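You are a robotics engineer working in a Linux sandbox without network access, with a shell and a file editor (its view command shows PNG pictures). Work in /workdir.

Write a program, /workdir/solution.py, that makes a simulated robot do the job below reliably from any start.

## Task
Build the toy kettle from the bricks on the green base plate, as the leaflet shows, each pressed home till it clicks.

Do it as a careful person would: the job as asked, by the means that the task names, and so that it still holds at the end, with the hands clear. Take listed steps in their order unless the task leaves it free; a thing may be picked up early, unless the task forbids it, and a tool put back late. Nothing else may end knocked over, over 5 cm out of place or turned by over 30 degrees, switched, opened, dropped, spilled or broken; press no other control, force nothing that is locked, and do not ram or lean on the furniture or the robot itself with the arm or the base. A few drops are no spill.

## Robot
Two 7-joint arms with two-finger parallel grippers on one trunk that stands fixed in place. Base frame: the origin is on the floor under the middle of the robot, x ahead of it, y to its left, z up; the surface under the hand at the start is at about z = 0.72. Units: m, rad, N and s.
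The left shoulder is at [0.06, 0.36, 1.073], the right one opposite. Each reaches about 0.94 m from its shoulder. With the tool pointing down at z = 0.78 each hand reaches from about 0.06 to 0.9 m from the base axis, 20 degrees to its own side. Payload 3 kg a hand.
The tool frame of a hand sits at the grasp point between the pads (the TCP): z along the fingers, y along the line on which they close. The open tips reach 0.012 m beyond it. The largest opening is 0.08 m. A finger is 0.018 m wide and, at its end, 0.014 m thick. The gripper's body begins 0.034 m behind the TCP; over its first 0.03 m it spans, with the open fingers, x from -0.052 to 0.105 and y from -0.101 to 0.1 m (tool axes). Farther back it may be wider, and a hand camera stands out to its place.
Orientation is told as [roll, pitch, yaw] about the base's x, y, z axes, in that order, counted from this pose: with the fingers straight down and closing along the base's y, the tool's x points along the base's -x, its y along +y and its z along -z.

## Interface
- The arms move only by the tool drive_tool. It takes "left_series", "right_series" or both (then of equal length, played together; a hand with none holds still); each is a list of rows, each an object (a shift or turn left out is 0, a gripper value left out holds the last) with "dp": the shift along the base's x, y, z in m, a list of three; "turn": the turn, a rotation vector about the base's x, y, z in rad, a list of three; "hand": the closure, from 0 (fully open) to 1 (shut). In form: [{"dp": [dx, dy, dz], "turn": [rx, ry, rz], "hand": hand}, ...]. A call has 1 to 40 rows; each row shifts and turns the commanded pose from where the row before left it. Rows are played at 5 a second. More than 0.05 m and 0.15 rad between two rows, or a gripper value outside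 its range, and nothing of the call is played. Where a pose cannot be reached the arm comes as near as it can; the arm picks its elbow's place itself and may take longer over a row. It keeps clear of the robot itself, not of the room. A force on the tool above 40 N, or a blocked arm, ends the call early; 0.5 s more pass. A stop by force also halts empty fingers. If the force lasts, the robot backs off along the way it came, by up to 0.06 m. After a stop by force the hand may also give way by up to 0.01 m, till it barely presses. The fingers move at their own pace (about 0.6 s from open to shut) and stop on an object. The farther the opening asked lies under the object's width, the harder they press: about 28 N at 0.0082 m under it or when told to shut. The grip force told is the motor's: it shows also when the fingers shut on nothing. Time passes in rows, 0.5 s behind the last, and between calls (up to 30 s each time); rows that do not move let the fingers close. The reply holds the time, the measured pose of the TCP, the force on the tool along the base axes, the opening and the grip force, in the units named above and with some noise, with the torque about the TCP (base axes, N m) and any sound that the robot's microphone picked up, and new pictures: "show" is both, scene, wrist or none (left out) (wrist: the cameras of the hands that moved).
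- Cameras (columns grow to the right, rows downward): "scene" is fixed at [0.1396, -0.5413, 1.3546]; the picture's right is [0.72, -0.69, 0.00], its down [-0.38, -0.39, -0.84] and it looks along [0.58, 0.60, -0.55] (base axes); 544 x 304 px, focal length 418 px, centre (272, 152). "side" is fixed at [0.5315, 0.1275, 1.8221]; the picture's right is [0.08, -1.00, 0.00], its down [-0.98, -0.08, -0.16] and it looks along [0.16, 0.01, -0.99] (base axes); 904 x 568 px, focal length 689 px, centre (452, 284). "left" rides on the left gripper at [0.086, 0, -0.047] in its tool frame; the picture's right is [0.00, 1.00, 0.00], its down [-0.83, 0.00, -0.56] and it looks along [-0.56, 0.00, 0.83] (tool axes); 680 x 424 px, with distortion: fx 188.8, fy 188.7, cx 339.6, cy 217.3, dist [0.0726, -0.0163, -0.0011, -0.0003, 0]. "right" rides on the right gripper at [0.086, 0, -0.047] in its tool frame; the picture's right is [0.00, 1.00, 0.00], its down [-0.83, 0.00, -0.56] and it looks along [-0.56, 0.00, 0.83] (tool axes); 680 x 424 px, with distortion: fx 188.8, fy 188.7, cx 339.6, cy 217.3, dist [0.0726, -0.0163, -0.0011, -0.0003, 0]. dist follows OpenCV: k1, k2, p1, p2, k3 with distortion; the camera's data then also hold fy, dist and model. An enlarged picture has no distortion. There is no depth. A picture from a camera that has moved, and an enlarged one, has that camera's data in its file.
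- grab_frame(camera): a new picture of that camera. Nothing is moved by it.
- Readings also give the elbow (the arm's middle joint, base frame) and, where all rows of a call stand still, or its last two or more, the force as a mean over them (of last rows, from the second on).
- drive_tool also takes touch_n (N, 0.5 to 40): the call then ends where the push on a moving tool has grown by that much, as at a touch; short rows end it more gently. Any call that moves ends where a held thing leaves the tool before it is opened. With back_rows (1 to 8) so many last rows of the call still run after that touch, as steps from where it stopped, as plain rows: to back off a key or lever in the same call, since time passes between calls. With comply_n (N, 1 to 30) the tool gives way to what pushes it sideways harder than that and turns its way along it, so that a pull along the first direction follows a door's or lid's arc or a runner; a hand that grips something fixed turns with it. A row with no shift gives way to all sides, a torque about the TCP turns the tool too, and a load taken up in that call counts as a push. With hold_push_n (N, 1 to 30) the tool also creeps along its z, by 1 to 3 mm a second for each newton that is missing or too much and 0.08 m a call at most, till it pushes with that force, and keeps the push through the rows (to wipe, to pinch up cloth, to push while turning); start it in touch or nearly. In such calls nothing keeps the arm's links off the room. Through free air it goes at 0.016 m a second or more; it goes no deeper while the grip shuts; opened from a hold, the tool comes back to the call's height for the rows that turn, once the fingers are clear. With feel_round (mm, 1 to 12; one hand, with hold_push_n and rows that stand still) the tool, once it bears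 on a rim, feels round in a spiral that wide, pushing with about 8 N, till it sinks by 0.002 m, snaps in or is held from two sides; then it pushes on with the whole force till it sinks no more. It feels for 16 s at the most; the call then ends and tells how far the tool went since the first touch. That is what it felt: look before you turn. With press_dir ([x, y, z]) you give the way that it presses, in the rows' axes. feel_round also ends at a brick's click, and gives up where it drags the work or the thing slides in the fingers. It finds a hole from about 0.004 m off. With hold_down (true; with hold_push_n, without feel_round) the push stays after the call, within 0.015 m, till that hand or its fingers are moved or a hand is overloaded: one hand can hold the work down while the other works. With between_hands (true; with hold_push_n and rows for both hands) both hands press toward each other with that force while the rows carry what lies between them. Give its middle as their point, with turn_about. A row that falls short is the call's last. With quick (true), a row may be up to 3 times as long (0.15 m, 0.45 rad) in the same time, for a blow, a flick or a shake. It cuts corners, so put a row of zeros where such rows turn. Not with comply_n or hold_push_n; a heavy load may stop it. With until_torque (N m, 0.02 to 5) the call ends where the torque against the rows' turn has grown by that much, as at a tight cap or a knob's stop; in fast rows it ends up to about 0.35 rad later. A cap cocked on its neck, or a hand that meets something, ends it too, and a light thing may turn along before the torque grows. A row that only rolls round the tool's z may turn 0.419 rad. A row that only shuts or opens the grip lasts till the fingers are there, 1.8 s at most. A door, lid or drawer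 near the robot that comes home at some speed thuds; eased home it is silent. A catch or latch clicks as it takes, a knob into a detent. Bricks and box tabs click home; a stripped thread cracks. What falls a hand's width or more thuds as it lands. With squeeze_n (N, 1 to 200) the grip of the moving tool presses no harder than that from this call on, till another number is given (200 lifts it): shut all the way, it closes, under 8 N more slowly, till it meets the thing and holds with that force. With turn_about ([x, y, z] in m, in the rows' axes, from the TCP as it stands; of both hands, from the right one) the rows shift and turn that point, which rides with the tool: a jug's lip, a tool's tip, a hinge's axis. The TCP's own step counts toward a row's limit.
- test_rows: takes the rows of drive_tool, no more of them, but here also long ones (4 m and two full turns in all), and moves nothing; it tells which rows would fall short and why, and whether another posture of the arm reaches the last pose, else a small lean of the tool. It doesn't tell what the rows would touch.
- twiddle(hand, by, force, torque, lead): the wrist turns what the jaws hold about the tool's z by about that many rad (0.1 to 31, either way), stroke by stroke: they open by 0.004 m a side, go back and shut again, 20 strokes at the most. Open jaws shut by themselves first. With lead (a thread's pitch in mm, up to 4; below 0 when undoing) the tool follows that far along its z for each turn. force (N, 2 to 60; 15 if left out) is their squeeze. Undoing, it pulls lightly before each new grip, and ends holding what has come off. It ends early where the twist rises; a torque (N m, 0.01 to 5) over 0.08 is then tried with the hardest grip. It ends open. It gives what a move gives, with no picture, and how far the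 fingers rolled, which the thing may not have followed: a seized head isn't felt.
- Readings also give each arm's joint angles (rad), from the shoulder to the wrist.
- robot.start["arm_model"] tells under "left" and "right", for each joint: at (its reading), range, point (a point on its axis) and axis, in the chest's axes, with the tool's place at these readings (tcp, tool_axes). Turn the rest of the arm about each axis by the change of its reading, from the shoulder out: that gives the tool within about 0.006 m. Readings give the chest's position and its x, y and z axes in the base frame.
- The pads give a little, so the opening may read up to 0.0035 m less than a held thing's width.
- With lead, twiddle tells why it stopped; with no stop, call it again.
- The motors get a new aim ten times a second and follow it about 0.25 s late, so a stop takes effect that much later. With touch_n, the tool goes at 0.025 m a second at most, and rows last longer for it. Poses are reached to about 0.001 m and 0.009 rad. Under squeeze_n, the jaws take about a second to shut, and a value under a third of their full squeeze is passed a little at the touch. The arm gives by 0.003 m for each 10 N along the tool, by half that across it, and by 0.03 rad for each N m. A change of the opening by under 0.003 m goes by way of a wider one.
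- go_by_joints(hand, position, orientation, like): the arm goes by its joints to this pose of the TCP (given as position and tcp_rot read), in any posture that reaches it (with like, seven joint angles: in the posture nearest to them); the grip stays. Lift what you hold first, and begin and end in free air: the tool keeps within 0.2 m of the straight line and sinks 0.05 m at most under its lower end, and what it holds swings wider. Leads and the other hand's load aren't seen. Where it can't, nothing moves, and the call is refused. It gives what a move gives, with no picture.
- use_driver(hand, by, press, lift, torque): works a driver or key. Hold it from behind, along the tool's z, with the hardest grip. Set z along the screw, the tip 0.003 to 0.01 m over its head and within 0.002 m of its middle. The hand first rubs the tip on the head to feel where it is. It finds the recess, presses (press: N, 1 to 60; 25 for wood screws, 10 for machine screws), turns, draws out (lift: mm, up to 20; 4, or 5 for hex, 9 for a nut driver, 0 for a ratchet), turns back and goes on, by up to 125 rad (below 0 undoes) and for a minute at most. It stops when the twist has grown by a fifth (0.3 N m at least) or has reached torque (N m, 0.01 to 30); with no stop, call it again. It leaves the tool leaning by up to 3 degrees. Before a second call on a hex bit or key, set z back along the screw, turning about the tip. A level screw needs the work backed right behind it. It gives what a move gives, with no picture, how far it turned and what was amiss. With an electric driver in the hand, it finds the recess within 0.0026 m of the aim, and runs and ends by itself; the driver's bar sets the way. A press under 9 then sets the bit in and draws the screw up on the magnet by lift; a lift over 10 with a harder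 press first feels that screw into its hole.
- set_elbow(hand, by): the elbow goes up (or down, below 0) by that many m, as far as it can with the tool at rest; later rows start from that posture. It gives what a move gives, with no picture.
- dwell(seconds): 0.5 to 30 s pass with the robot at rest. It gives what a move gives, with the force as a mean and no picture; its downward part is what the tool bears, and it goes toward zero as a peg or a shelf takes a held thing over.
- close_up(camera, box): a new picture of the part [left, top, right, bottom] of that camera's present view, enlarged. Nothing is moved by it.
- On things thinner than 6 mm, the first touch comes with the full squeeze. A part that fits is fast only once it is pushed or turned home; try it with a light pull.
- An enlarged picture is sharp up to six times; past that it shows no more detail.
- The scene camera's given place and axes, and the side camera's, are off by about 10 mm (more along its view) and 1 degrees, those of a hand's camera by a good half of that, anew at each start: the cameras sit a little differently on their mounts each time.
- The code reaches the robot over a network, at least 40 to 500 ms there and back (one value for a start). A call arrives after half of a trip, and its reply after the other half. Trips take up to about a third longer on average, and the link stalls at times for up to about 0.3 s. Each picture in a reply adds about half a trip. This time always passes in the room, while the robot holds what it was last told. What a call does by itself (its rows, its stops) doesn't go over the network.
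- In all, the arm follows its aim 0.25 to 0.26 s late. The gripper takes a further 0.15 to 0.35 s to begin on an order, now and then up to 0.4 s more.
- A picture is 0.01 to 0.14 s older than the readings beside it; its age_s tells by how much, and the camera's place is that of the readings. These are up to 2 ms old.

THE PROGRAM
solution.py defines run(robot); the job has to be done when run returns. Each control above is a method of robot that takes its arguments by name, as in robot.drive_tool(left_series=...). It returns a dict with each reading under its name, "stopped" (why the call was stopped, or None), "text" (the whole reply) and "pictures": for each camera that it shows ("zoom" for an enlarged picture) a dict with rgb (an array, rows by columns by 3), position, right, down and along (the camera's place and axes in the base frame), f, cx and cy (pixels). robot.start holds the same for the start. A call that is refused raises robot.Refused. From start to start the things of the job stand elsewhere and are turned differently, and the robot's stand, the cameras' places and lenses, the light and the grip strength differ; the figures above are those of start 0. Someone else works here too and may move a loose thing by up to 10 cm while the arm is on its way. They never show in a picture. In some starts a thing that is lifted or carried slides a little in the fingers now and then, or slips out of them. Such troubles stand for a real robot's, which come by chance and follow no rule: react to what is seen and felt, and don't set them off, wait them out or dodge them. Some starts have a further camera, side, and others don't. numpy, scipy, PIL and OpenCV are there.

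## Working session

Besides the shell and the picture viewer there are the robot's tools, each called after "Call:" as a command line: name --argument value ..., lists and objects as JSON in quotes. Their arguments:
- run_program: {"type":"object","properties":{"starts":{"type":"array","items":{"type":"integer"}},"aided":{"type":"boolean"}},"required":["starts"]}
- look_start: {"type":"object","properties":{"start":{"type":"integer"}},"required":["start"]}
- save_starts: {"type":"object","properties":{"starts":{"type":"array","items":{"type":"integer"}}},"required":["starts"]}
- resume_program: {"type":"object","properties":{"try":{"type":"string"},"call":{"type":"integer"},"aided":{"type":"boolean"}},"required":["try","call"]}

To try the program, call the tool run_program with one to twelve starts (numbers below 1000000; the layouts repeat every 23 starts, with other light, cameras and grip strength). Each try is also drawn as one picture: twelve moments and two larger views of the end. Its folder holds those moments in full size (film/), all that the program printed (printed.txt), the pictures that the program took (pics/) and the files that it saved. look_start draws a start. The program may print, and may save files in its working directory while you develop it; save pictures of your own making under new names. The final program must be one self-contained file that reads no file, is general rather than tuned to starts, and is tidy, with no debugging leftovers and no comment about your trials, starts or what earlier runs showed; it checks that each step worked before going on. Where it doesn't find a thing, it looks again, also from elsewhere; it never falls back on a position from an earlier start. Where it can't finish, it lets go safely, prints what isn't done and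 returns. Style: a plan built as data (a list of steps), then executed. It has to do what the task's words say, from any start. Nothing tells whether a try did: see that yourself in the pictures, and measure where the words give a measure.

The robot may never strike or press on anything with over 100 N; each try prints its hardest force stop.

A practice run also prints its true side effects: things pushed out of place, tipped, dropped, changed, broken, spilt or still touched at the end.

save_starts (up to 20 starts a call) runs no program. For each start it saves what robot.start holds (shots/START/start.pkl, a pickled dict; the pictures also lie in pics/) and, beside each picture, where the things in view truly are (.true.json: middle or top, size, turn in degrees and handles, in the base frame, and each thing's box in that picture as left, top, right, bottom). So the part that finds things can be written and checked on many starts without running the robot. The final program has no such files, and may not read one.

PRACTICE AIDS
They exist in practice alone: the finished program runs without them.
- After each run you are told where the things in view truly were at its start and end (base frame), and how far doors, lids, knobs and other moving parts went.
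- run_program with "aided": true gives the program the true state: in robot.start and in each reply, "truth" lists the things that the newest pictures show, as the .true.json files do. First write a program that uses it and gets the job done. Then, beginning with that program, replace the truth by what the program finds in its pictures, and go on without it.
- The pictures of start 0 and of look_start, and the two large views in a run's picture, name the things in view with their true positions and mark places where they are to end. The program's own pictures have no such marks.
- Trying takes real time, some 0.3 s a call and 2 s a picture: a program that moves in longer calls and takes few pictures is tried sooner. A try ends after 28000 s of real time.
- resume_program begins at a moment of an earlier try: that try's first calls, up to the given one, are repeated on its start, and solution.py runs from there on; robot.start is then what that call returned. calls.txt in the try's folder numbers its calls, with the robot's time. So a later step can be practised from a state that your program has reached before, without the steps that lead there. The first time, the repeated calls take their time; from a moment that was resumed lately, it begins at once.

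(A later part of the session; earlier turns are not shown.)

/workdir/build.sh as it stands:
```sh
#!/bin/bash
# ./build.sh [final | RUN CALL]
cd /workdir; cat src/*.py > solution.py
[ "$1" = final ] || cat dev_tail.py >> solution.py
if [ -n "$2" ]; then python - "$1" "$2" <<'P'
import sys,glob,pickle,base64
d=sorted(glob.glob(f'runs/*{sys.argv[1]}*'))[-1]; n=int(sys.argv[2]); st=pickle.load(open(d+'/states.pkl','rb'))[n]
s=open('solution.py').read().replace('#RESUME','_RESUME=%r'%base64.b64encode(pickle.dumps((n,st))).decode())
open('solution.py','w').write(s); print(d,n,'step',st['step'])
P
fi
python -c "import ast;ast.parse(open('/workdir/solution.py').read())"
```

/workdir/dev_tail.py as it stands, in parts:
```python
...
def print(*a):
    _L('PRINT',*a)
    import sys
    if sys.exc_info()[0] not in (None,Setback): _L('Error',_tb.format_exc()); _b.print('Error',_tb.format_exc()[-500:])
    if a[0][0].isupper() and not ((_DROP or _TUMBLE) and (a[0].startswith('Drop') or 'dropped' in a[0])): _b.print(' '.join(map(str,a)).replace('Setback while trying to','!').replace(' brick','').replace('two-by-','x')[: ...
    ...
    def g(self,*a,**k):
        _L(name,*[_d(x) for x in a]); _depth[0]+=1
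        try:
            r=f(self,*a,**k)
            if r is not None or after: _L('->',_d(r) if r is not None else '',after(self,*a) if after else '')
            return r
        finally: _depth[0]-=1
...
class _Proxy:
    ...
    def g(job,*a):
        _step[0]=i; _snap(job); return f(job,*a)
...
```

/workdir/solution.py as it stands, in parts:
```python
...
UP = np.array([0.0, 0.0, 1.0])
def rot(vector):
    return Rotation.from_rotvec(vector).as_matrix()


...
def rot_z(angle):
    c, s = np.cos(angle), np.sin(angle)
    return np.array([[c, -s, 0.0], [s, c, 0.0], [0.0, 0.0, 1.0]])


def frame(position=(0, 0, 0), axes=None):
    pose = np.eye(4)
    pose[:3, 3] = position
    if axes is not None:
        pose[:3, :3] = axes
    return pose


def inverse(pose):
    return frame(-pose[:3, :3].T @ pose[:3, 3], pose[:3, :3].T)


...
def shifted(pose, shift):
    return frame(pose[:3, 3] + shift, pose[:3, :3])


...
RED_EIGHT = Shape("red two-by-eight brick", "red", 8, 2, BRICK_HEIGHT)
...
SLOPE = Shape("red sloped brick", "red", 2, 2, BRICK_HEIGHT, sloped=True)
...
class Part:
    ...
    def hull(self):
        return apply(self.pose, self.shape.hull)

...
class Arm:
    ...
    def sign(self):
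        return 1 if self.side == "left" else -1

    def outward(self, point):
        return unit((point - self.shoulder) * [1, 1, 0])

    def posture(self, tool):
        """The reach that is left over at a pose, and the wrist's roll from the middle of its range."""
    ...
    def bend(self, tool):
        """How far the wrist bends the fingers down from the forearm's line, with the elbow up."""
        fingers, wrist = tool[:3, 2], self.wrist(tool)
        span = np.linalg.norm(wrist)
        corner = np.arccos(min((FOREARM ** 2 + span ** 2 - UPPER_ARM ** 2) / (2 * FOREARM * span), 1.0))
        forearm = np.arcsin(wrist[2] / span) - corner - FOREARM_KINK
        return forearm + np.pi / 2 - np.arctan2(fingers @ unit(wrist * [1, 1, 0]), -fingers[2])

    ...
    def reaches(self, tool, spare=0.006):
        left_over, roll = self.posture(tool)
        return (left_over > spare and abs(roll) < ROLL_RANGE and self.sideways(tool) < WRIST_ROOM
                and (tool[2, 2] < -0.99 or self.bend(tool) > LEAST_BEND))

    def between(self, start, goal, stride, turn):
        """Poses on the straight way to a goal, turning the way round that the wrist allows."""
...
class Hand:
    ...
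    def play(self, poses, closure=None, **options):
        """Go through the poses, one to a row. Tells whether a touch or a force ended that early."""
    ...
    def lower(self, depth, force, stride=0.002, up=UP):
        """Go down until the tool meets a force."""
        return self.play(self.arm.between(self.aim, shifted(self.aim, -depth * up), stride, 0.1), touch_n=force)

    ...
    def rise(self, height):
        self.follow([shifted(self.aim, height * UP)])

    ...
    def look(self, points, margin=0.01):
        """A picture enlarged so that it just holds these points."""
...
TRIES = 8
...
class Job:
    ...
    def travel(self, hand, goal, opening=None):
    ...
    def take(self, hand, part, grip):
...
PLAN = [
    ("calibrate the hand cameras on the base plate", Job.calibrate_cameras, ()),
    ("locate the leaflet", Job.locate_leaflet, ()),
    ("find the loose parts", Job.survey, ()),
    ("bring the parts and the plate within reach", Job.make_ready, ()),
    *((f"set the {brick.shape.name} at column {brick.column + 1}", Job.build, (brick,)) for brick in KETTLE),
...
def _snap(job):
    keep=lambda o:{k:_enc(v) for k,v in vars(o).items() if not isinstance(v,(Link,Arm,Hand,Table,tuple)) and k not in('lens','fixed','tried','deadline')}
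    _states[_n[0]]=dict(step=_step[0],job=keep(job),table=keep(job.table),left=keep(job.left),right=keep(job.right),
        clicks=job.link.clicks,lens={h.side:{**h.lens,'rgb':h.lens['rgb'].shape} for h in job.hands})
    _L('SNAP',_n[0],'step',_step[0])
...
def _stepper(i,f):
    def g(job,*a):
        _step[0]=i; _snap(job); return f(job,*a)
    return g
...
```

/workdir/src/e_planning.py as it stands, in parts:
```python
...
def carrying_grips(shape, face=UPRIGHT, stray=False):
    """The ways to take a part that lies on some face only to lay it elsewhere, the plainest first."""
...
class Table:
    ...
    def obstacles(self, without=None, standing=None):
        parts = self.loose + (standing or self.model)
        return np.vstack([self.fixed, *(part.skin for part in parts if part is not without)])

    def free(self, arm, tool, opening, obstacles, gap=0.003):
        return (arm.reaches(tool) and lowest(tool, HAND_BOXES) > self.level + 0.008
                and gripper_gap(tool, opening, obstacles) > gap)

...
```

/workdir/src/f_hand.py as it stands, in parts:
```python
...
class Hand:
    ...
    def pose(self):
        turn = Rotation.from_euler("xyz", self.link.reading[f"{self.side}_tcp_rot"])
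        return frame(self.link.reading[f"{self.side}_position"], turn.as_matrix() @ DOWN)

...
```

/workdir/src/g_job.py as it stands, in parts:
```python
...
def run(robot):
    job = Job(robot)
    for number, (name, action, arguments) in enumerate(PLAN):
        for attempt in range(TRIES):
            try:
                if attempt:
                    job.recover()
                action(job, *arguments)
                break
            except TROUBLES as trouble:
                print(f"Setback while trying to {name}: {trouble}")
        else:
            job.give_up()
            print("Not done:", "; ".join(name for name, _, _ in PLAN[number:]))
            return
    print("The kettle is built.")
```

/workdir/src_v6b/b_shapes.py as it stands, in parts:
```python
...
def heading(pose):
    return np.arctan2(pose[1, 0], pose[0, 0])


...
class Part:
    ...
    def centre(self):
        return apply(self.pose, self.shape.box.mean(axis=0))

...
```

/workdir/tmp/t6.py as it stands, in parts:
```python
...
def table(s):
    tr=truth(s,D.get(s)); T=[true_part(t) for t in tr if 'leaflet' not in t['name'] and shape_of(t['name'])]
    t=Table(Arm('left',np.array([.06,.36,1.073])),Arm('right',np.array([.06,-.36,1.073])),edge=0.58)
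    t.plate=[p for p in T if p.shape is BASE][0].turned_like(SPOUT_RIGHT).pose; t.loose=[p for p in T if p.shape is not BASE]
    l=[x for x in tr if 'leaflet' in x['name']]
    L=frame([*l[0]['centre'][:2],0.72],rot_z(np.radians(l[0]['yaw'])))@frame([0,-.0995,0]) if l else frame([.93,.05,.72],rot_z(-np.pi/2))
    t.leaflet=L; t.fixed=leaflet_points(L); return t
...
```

```bash
cd /workdir; cp -r src src_v7; for d in runs/034_*; do echo -n "$d  elbow max "; grep -E "^ *[0-9.]+ #[0-9]+ +\. l " $d/log.txt | grep -oE "el0\.[0-9]+" | sort | tail -1 | tr '\n' ' '; echo -n " lean min "; grep -oE "el-?0\.[0-9]+/-?[0-9.]+" $d/log.txt | cut -d/ -f2 | sort -g | head -1 | tr '\n' ' '; echo -n " tucks "; grep -c tuck_elbow $d/log.txt | tr '\n' ' '; echo -n " lays "; grep -c " lay " $d/log.txt | tr '\n' ' ';  grep END $d/log.txt; grep -E "blocked|fell short|could not|cannot" $d/log.txt | cut -c1-220 | head -3; done
```

```text
runs/034_start123  elbow max el0.37  lean min -0.43  tucks 5  lays 4  659.1 #361 END real 918 cpu 65
runs/034_start124  elbow max el0.38  lean min -0.45  tucks 6  lays 7  826.2 #417 END real 1080 cpu 76
runs/034_start125  elbow max el0.37  lean min -0.48  tucks 7  lays 4  636.5 #369 END real 894 cpu 67
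runs/034_start126  elbow max el0.35  lean min -0.34  tucks 5  lays 5  803.2 #438 END real 1099 cpu 82
runs/034_start127  elbow max el0.34  lean min -0.45  tucks 6  lays 7  734.0 #403 END real 1007 cpu 75
runs/034_start128  elbow max el0.35  lean min -0.59  tucks 4  lays 5  703.6 #395 END real 1011 cpu 72
runs/034_start129  elbow max el0.35  lean min -0.63  tucks 4  lays 4  598.3 #338 END real 849 cpu 63
runs/034_start130  elbow max el0.36  lean min -0.57  tucks 4  lays 6  776.8 #379 END real 985 cpu 69
runs/034_start131  elbow max el0.35  lean min -0.47  tucks 4  lays 5  699.1 #390 END real 983 cpu 71
runs/034_start132  elbow max el0.35  lean min -0.34  tucks 4  lays 5  604.4 #353 END real 831 cpu 64
runs/034_start133  elbow max el0.37  lean min -0.53  tucks 5  lays 6  689.3 #376 END real 960 cpu 66
runs/034_start134  elbow max el0.38  lean min -0.49  tucks 5  lays 4  601.9 #342 END real 828 cpu 57
```

View /workdir/runs/034_start134/film.png

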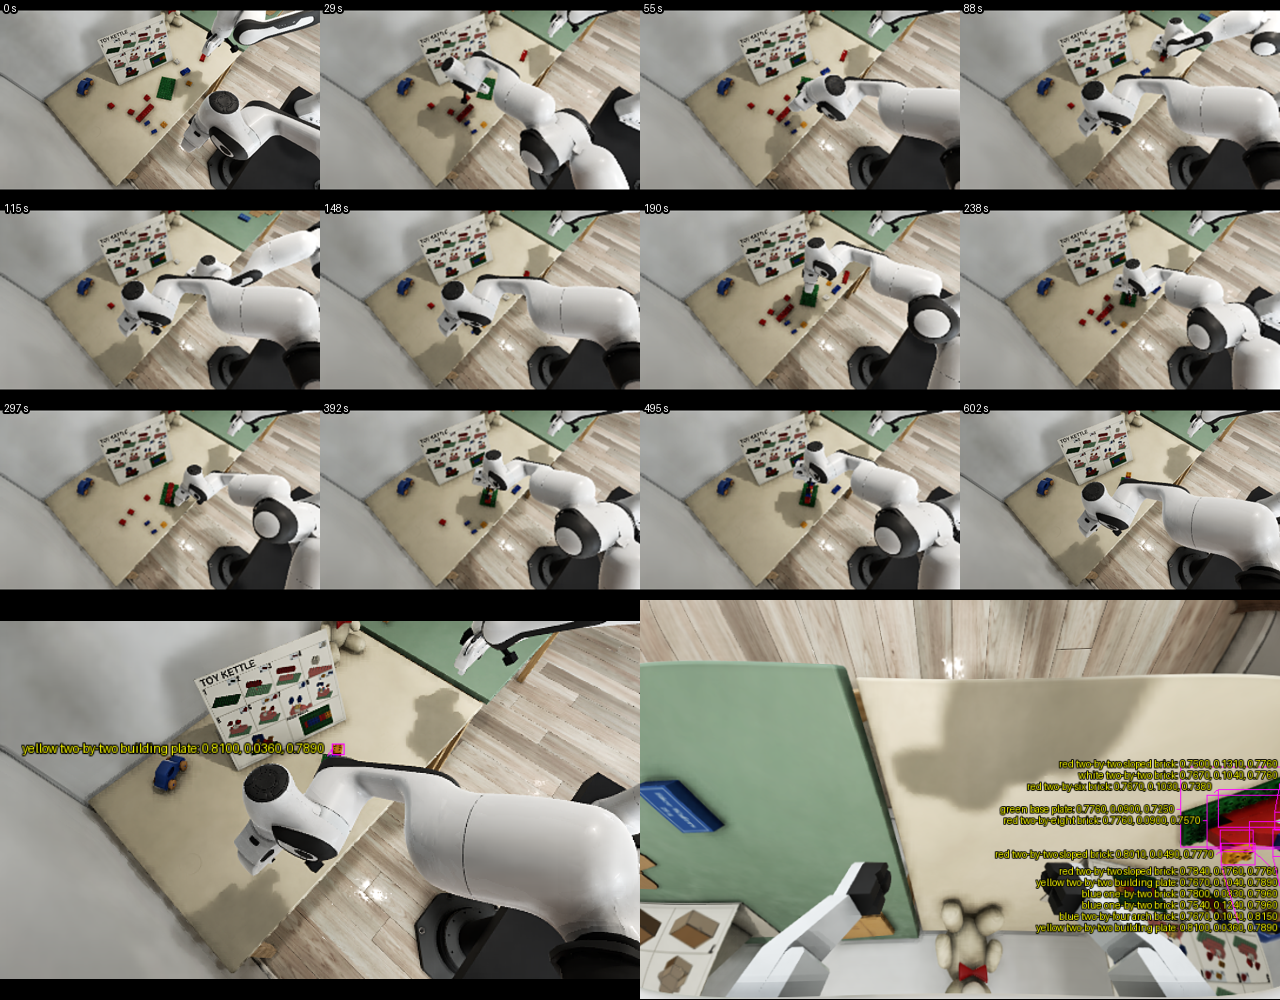

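```bash
cd /workdir && ls runs/034_start134; grep -H "is not where it was" runs/0{2[2-9],3}*/printed.txt | grep -v model | sed -E 's/.*runs\///; s/\/printed.txt//; s/Setback while trying to//' | cut -c1-130 | awk -F: '!s[$1]++' | tail -50; ls -d runs/0{2[2-9],3}* | wc -l
```

```text
calls.txt
film
film.png
log.txt
pics
printed.txt
solution.py
states.pkl
views.pkl
025_start51: bring the parts and the plate within reach: the white two-by-two brick is not where it was
026_start53:! bring the parts and the plate within reach: the blue arch is not where it was
026_start58:! bring the parts and the plate within reach: the red xeight is not where it was laid
026_start59:! bring the parts and the plate within reach: the white xtwo is not where it was
026_start62:! bring the parts and the plate within reach: the red xsix is not where it was
027_start64:! bring the parts and the plate within reach: the yellow xtwo plate is not where it was
027_start66:! bring the parts and the plate within reach: the red xsix is not where it was
027_start72:! set the white xtwo at column 4: the white xtwo is not where it was
027_start75:! bring the parts and the plate within reach: the red sloped is not where it was
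028_start76:! bring the parts and the plate within reach: the red xsix is not where it was
028_start86:! bring the parts and the plate within reach: the red sloped is not where it was
029_start60:! bring the parts and the plate within reach: the red xsix is not where it was
029_start63:! bring the parts and the plate within reach: the red xsix is not where it was
029_start66:! bring the parts and the plate within reach: the white xtwo is not where it was
030_start89:! bring the parts and the plate within reach: the red xsix is not where it was
030_start97:! bring the parts and the plate within reach: the white xtwo is not where it was
031_start101:! bring the parts and the plate within reach: the red xsix is not where it was
031_start108:! set the yellow xtwo plate at column 9: the yellow xtwo plate is not where it was
032_start110: bring the parts and the plate within reach: the red two-by-six brick is not where it was
032_start111: bring the parts and the plate within reach: the blue arch brick is not where it was
032_start113: bring the parts and the plate within reach: the red sloped brick is not where it was
032_start120: bring the parts and the plate within reach: the red sloped brick is not where it was
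034_start124:! bring the parts and the plate within reach: the blue arch is not where it was
034_start127:! bring the parts and the plate within reach: the red xsix is not where it was
034_start133:! set the red sloped at column 2: the red sloped is not where it was
99
```

```bash
cd /workdir && cat > tmp/t47.py <<'E'
import glob,re,numpy as np
for f in sorted(glob.glob('/workdir/runs/0[23]*/log.txt')):
    L=open(f).read().split('\n')
    for i,l in enumerate(L):
        if 'is not where it was' in l and 'PRINT' in l and 'model' not in l and 'laid' not in l:
            prev=[x for x in L[:i] if re.search(r' take +(left|right)',x)]
            if not prev: continue
            m=re.search(r'take +(\w+) <(.*?) \[ *([-\d.]+) +([-\d.]+) +[-\d.]+ *\] ([-\d.]+)',prev[-1]); name=m[2]; a=np.array([float(m[3]),float(m[4])])
            seen=[np.array([float(x),float(y)]) for ll in L[:i-3] for x,y in re.findall(re.escape(name)+r' \[ *([-\d.]+) +([-\d.]+)',ll)]
            b=None
            for ll in L[i-3:i+150]:
                for x,y in re.findall(re.escape(name)+r' \[ *([-\d.]+) +([-\d.]+)',ll):
                    p=np.array([float(x),float(y)])
                    if b is None and min(np.linalg.norm(p-s) for s in seen)>12: b=p
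            if b is not None:
                r=lambda p:min(np.linalg.norm(p-[60,s]) for s in (360,-360))
                print(f[14:26],len(prev),l.split()[0],m[1],name,a.round(),b.round(),'d',round(np.linalg.norm(b-a)),'reach',round(r(a)),'->',round(r(b)))
            break
E
python tmp/t47.py; cat > tmp/t48.py <<'E'
exec(open('/workdir/tmp/t6.py').read().split("if __name__")[0])
for s in range(23):
    t=table(s); r=lambda p:min(np.linalg.norm(p.centre[:2]-[.06,y]) for y in (.36,-.36))
    print(s,'leaflet',t.leaflet[:2,3],round(np.degrees(heading(t.leaflet))),[(p.shape.name[:5],*np.round(p.centre[:2]*1e3).astype(int).tolist(),round(r(p)*1e3)) for p in t.loose if r(p)>0.80])
E
python tmp/t48.py
```

```text
025_start51/ 4 183.1 right white two-by-t [ 821. -144.] [ 752. -139.] d 69 reach 791 -> 726
026_start53/ 1 80.2 right blue arch bric [756. -90.] [689. -49.] d 79 reach 747 -> 702
026_start62/ 1 90.3 right red two-by-six [ 739. -259.] [ 724. -201.] d 60 reach 686 -> 683
027_start64/ 1 80.2 right yellow two-by- [ 743. -137.] [ 674. -206.] d 98 reach 719 -> 633
027_start66/ 4 198.3 right red two-by-six [ 811. -263.] [ 902. -259.] d 91 reach 757 -> 848
027_start75/ 2 115.5 left red sloped bri [725. 388.] [705. 321.] d 70 reach 665 -> 646
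028_start76/ 2 102.3 right red two-by-six [ 773. -221.] [ 827. -230.] d 54 reach 727 -> 778
028_start86/ 5 193.6 left red sloped bri [886. 398.] [933. 320.] d 91 reach 826 -> 874
029_start60/ 1 79.5 right red two-by-six [ 730. -283.] [ 699. -335.] d 61 reach 675 -> 639
029_start63/ 1 104.3 right red two-by-six [ 741. -255.] [ 675. -265.] d 67 reach 689 -> 623
029_start66/ 3 171.8 right white two-by-t [ 791. -113.] [857. -83.] d 72 reach 772 -> 843
030_start89/ 7 235.3 left red two-by-six [769. 395.] [740.  69.] d 327 reach 709 -> 740
030_start97/ 1 184.6 right white two-by-t [ 826. -108.] [ 820. -144.] d 37 reach 806 -> 790
031_start101 3 134.0 right red two-by-six [ 772. -282.] [ 839. -274.] d 68 reach 716 -> 784
034_start124 3 149.2 right blue arch bric [ 770. -138.] [ 709. -180.] d 75 reach 744 -> 674
034_start127 1 87.2 right red two-by-six [ 668. -258.] [ 672. -319.] d 60 reach 616 -> 613
034_start133 9 335.7 left red sloped bri [808. 240.] [859. 211.] d 58 reach 757 -> 812
0 leaflet [0.96 0.07] -99 [('white', 856, -145, 825), ('red s', 855, 261, 801)]
1 leaflet [ 0.95 -0.02] -92 [('red s', 914, 390, 855), ('blue ', 890, -79, 876)]
2 leaflet [0.92 0.02] -83 [('red t', 845, -194, 802), ('red s', 938, 323, 879)]
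3 leaflet [0.95 0.1 ] -105 [('white', 824, -114, 803), ('red s', 888, 429, 831), ('red s', 859, 278, 803)]
4 leaflet [0.91 0.  ] -89 [('red s', 886, 470, 833), ('red s', 926, 299, 868), ('blue ', 851, -9, 865)]
5 leaflet [0.99 0.05] -105 [('red s', 927, 319, 868)]
6 leaflet [1.02 0.05] -103 [('red s', 880, 332, 820), ('red s', 910, 262, 856)]
7 leaflet [0.93 0.05] -90 [('white', 832, -106, 813)]
8 leaflet [0.91 0.12] -92 [('white', 866, -110, 844), ('red s', 907, 397, 848)]
9 leaflet [0.93 0.05] -90 []
10 leaflet [0.93 0.05] -90 [('red s', 859, 461, 805)]
11 leaflet [ 0.94 -0.04] -76 [('white', 848, -103, 829), ('red s', 925, 392, 866)]
12 leaflet [0.98 0.1 ] -77 [('red t', 885, 329, 826), ('white', 794, -31, 804)]
13 leaflet [ 0.95 -0.03] -78 [('white', 853, -42, 854), ('red s', 893, 350, 833)]
14 leaflet [0.89 0.07] -94 [('red s', 880, 409, 821)]
15 leaflet [1.05 0.1 ] -86 [('white', 864, -34, 868), ('red s', 913, 279, 857)]
16 leaflet [0.93 0.05] -90 [('white', 838, -125, 813), ('red s', 879, 426, 822)]
17 leaflet [0.94 0.11] -103 [('red s', 885, 398, 826)]
18 leaflet [0.93 0.05] -90 [('red s', 921, 403, 862), ('red s', 867, 252, 814)]
19 leaflet [0.95 0.09] -106 [('white', 864, -116, 840), ('red s', 938, 415, 880)]
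20 leaflet [0.94 0.04] -104 [('red s', 935, 303, 877), ('red s', 879, 308, 821)]
21 leaflet [0.93 0.05] -90 [('white', 864, -116, 840), ('red s', 856, 454, 802)]
22 leaflet [ 1.02 -0.02] -93 [('white', 847, -110, 826), ('red s', 934, 382, 874)]
```

```bash
cd /workdir && cat > tmp/t49.py <<'E'
exec(open('/workdir/tmp/t6.py').read().split("if __name__")[0])
for s in range(23):
    t=table(s); m=[]
    for rake in [p for p in t.loose if p.shape.long]:
        for arm in (t.builder,t.helper):
            gs=sorted(carrying_grips(rake.shape),key=lambda g:g.after[0,3]*g.after[0,2])[:8]
            ok=[f'{g.after[0,3]*1e3:.0f}/{np.degrees(np.arcsin(g.after[0,2])):.0f}' for g in gs if t.free(arm,rake.pose@g.before,g.opening,t.obstacles(rake))]
            if ok: m.append(f'{rake.shape.name[11:14]} {arm.side[0]} {ok}')
    print(s,m)
E
python tmp/t49.py
```

```text
0 ["six r ['-36/43']"]
1 ["six l ['-36/43']", "six r ['36/-44', '-36/44', '36/-43', '-36/43', '-36/43', '36/-41']", "eig l ['52/-44', '52/-43', '52/-43', '52/-41']"]
2 []
3 ["six r ['-36/44', '-36/43']", "eig l ['52/-44', '52/-43', '52/-41']"]
4 ["six r ['-36/44', '-36/43', '-36/43']"]
5 ["six l ['-36/43']", "six r ['36/-44', '-36/44', '36/-43', '-36/43', '-36/43', '36/-41']", "eig l ['52/-44', '52/-43', '52/-41']"]
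6 ["six r ['-36/44', '-36/43', '-36/43']", "eig l ['52/-44']"]
7 ["eig l ['52/-43', '52/-43', '52/-41']"]
8 ["six r ['36/-44', '36/-43', '36/-41']", "eig l ['52/-43', '52/-41']"]
9 []
10 ["six r ['-36/44', '36/-43', '-36/43', '-36/43', '36/-41']", "eig l ['52/-43', '52/-41']"]
11 ["six r ['-36/43']", "eig l ['52/-43']"]
12 ["six r ['-36/44', '-36/43', '-36/43']"]
13 ["eig l ['52/-44', '52/-43', '52/-41']"]
14 ["six r ['-36/44', '-36/43', '-36/43']", "eig l ['52/-44']"]
15 ["eig l ['52/-44', '52/-43', '52/-43', '52/-41']"]
16 ["six r ['-36/44', '-36/43']", "eig l ['52/-41']"]
17 ["eig l ['52/-44']"]
18 ["six r ['-36/43', '-36/43']", "eig l ['52/-44', '52/-43', '52/-41']"]
19 ["six r ['-36/44', '-36/43', '-36/43']", "eig l ['52/-44', '52/-43', '52/-41']"]
20 ["six r ['-36/44', '-36/43']"]
21 ["six r ['-36/43']", "eig l ['52/-44', '52/-43', '52/-41']"]
22 ["six r ['-36/44', '-36/43', '-36/43']", "eig l ['52/-44', '52/-43', '52/-43', '52/-41']"]
```

```bash
cd /workdir && ./build.sh && cat >> solution.py <<'E'

def _tr(job,part):
    job.left.look(part.hull,0.1); tr=_truth[0]; tr=tr['things'] if isinstance(tr,dict) else tr
    x=min(tr,key=lambda x:np.linalg.norm(np.array(x['centre'][:2])-part.centre[:2])+('eight' in x['name'])); return x
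def _rake(job):
    t=job.table; h=job.left; rake=next(p for p in t.loose if p.shape is RED_EIGHT)
    g=next(g for g in sorted(carrying_grips(rake.shape),key=lambda g:g.after[0,3]*g.after[0,2]) if t.free(h.arm,rake.pose@g.before,g.opening,t.obstacles(rake)))
    job.take(h,rake,g); s=-np.sign(g.after[0,3])
    part=max((p for p in t.loose if p.shape is SLOPE),key=lambda p:p.centre[0]); _snap(job)
    for slope,over,drag in ((6,0.008,0.025),(12,0.012,0.025),(18,0.012,0.025),(25,0.012,0.025),(18,0.004,0.025)):
        way=h.arm.outward(part.centre); top=part.hull[part.hull[:,2]>t.level+0.022]; far=top[np.argmax(top@way)]
        edge=np.r_[part.centre[:2],far[2]]+way*((far-part.centre)@way+over)
        pose=frame(edge,rot_z(np.arctan2(way[1],way[0]))@rot([0,np.radians(slope),0]))@frame([-rake.shape.half[0],0,0],rot_z(np.pi*(s<0)))
        tool=shifted(pose@inverse(h.held.pose),-UP*over*np.tan(np.radians(slope)))
        _b.print(slope,'spare',h.arm.posture(tool),h.arm.reaches(tool),h.arm.bend(tool))
        if not h.arm.reaches(tool): continue
        job.travel(h,shifted(tool,0.03*UP)); a=_tr(job,part)
        hit=h.lower(0.033,1.5,0.003); dz=h.pose[2,3]-tool[2,3]
        pushed=shifted(h.aim,-0.001*UP)
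        h.play([pushed,*h.arm.between(pushed,shifted(pushed,-way*drag),0.004,0.1)]); F=job.link.reading['left_force']; _tr(job,part)
        h.rise(0.05); b=_tr(job,part)
        _b.print(slope,over,hit,round(dz*1e3,1),F,a['centre'],a['yaw'],'->',b['centre'],b['yaw'],b.get('tilt'))
        part.pose=frame([*b['centre'][:2],t.level],rot_z(np.radians(b['yaw'])))
del PLAN[3:]; PLAN.append(('rake',_stepper(3,_rake),())); TRIES=2
E
```

```text
(no output)
```

Call:
run_program --starts '[19,22]' --aided true

```text
start 19: the program ran to its end; ended at 165 s after 105 calls; force stops 0; side effects: kettle model is still touched; picture: runs/035_start19/film.png
truly, at the start (base frame, m): green base plate middle [0.777, 0.09, 0.725], turned -60.0 degrees; red two-by-six brick middle [0.759, -0.288, 0.732], turned -71.0 degrees; red two-by-eight brick middle [0.753, 0.306, 0.732], turned -87.0 degrees; white two-by-two brick middle [0.864, -0.116, 0.732], turned 86.0 degrees; red two-by-two sloped brick middle [0.938, 0.415, 0.732], turned -89.0 degrees; red two-by-two sloped brick middle [0.816, 0.229, 0.732], turned 89.0 degrees; red two-by-two sloped brick middle [0.82, 0.359, 0.732], turned -70.0 degrees; yellow two-by-two building plate middle [0.692, -0.038, 0.725], turned -75.0 degrees; blue one-by-two brick middle [0.698, 0.343, 0.732], turned 80.0 degrees; blue one-by-two brick middle [0.634, 0.351, 0.732], turned 68.0 degrees; blue two-by-four arch brick middle [0.768, -0.091, 0.732], turned -103.0 degrees; yellow two-by-two building plate middle [0.623, 0.282, 0.725], turned 89.0 degrees
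truly, at the end (base frame, m): green base plate middle [0.777, 0.09, 0.725], turned -60.0 degrees; red two-by-six brick middle [0.759, -0.288, 0.732], turned -71.0 degrees; red two-by-eight brick middle [0.763, 0.403, 0.82], turned -176.0 degrees; white two-by-two brick middle [0.864, -0.116, 0.732], turned 86.0 degrees; red two-by-two sloped brick middle [0.802, 0.388, 0.732], turned -80.0 degrees; red two-by-two sloped brick middle [0.816, 0.229, 0.732], turned 89.0 degrees; red two-by-two sloped brick middle [0.82, 0.358, 0.732], turned -70.0 degrees; yellow two-by-two building plate middle [0.692, -0.038, 0.725], turned -75.0 degrees; blue one-by-two brick middle [0.698, 0.343, 0.732], turned 80.0 degrees; blue one-by-two brick middle [0.634, 0.351, 0.732], turned 68.0 degrees; blue two-by-four arch brick middle [0.768, -0.091, 0.732], turned -103.0 degrees; yellow two-by-two building plate middle [0.623, 0.282, 0.725], turned 89.0 degrees
6 spare (np.float64(0.0970759764261312), np.float64(-2.3561944901923457)) True -0.0900358127770321
6 0.008 True -0.7 [0.3, -0.4, 0.4] [0.938, 0.415, 0.732] -89.0 -> [0.911, 0.414, 0.732] -88.0 0
12 spare (np.float64(0.11307427489125188), np.float64(-2.3561944901923457)) True 0.020056123338146215
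12 0.012 False -0.5 [0.0, -0.6, 3.4] [0.911, 0.414, 0.732] -88.0 -> [0.885, 0.412, 0.732] -88.0 0
18 spare (np.float64(0.1264211543616498), np.float64(-2.356194490192345)) True 0.13860060154571535
18 0.012 True -1.5 [-0.2, -0.6, 2.3] [0.885, 0.412, 0.732] -88.0 -> [0.857, 0.411, 0.732] -87.0 0
25 spare (np.float64(0.1340513140324907), np.float64(-2.356194490192345)) True 0.29432498907137394
25 0.012 False -2.1 [-0.5, -0.8, 2.1] [0.857, 0.411, 0.732] -87.0 -> [0.828, 0.409, 0.732] -87.0 0
18 spare (np.float64(0.19041091537448585), np.float64(-2.356194490192345)) True -0.006267502348233256
18 0.004 False -2.0 [-0.7, -0.7, -0.9] [0.828, 0.409, 0.732] -87.0 -> [0.802, 0.388, 0.732] -80.0 0
The kettle is built.

start 22: the program ran to its end; ended at 147 s after 90 calls; force stops 0; side effects: kettle model is still touched; picture: runs/035_start22/film.png
truly, at the start (base frame, m): green base plate middle [0.754, 0.096, 0.725], turned -66.0 degrees; red two-by-six brick middle [0.766, -0.268, 0.732], turned -61.0 degrees; red two-by-eight brick middle [0.761, 0.369, 0.732], turned -90.0 degrees; white two-by-two brick middle [0.847, -0.11, 0.732], turned 69.0 degrees; red two-by-two sloped brick middle [0.934, 0.382, 0.732], turned -111.0 degrees; red two-by-two sloped brick middle [0.842, 0.241, 0.732], turned 97.0 degrees; red two-by-two sloped brick middle [0.844, 0.388, 0.732], turned -75.0 degrees; yellow two-by-two building plate middle [0.708, -0.157, 0.725], turned -68.0 degrees; blue one-by-two brick middle [0.626, 0.288, 0.732], turned 58.0 degrees; blue one-by-two brick middle [0.714, 0.486, 0.732], turned 65.0 degrees; blue two-by-four arch brick middle [0.746, -0.086, 0.732], turned -105.0 degrees; yellow two-by-two building plate middle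 [0.689, 0.316, 0.725], turned 77.0 degrees
truly, at the end (base frame, m): green base plate middle [0.754, 0.096, 0.725], turned -66.0 degrees; red two-by-six brick middle [0.766, -0.268, 0.732], turned -61.0 degrees; red two-by-eight brick middle [0.766, 0.378, 0.819], turned -178.0 degrees; white two-by-two brick middle [0.847, -0.11, 0.732], turned 69.0 degrees; red two-by-two sloped brick middle [0.803, 0.378, 0.732], turned -111.0 degrees; red two-by-two sloped brick middle [0.842, 0.241, 0.732], turned 97.0 degrees; red two-by-two sloped brick middle [0.778, 0.4, 0.732], turned -114.0 degrees; yellow two-by-two building plate middle [0.708, -0.157, 0.725], turned -68.0 degrees; blue one-by-two brick middle [0.626, 0.288, 0.732], turned 58.0 degrees; blue one-by-two brick middle [0.714, 0.486, 0.732], turned 65.0 degrees; blue two-by-four arch brick middle [0.746, -0.086, 0.732], turned -105.0 degrees; yellow two-by-two building plate middle [0.689, 0.316, 0.725], turned 77.0 degrees
6 spare (np.float64(0.10054582771329601), np.float64(-2.3561944901923457)) True -0.09941602134973015
6 0.008 True -1.7 [0.5, -1.9, 2.7] [0.934, 0.382, 0.732] -111.0 -> [0.909, 0.382, 0.732] -110.0 0
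12 spare (np.float64(0.11435102723389556), np.float64(-2.356194490192345)) True 0.017419196322768338
12 0.012 True -1.2 [0.9, -0.3, 1.5] [0.909, 0.382, 0.732] -110.0 -> [0.883, 0.38, 0.732] -110.0 0
18 spare (np.float64(0.12766388506708903), np.float64(-2.3561944901923457)) True 0.1362862989404155
18 0.012 True -1.4 [0.8, -0.2, 2.6] [0.883, 0.38, 0.732] -110.0 -> [0.857, 0.38, 0.732] -108.0 0
25 spare (np.float64(0.13334848645975383), np.float64(-2.356194490192345)) True 0.2967933503165275
25 0.012 True -2.5 [0.5, -0.3, 0.7] [0.857, 0.38, 0.732] -108.0 -> [0.829, 0.38, 0.732] -109.0 0
18 spare (np.float64(0.18861097909262237), np.float64(-2.356194490192345)) True -0.0013944469778615631
18 0.004 True -2.7 [-0.4, 0.4, 1.4] [0.829, 0.38, 0.732] -109.0 -> [0.803, 0.378, 0.732] -111.0 0
The kettle is built.
```

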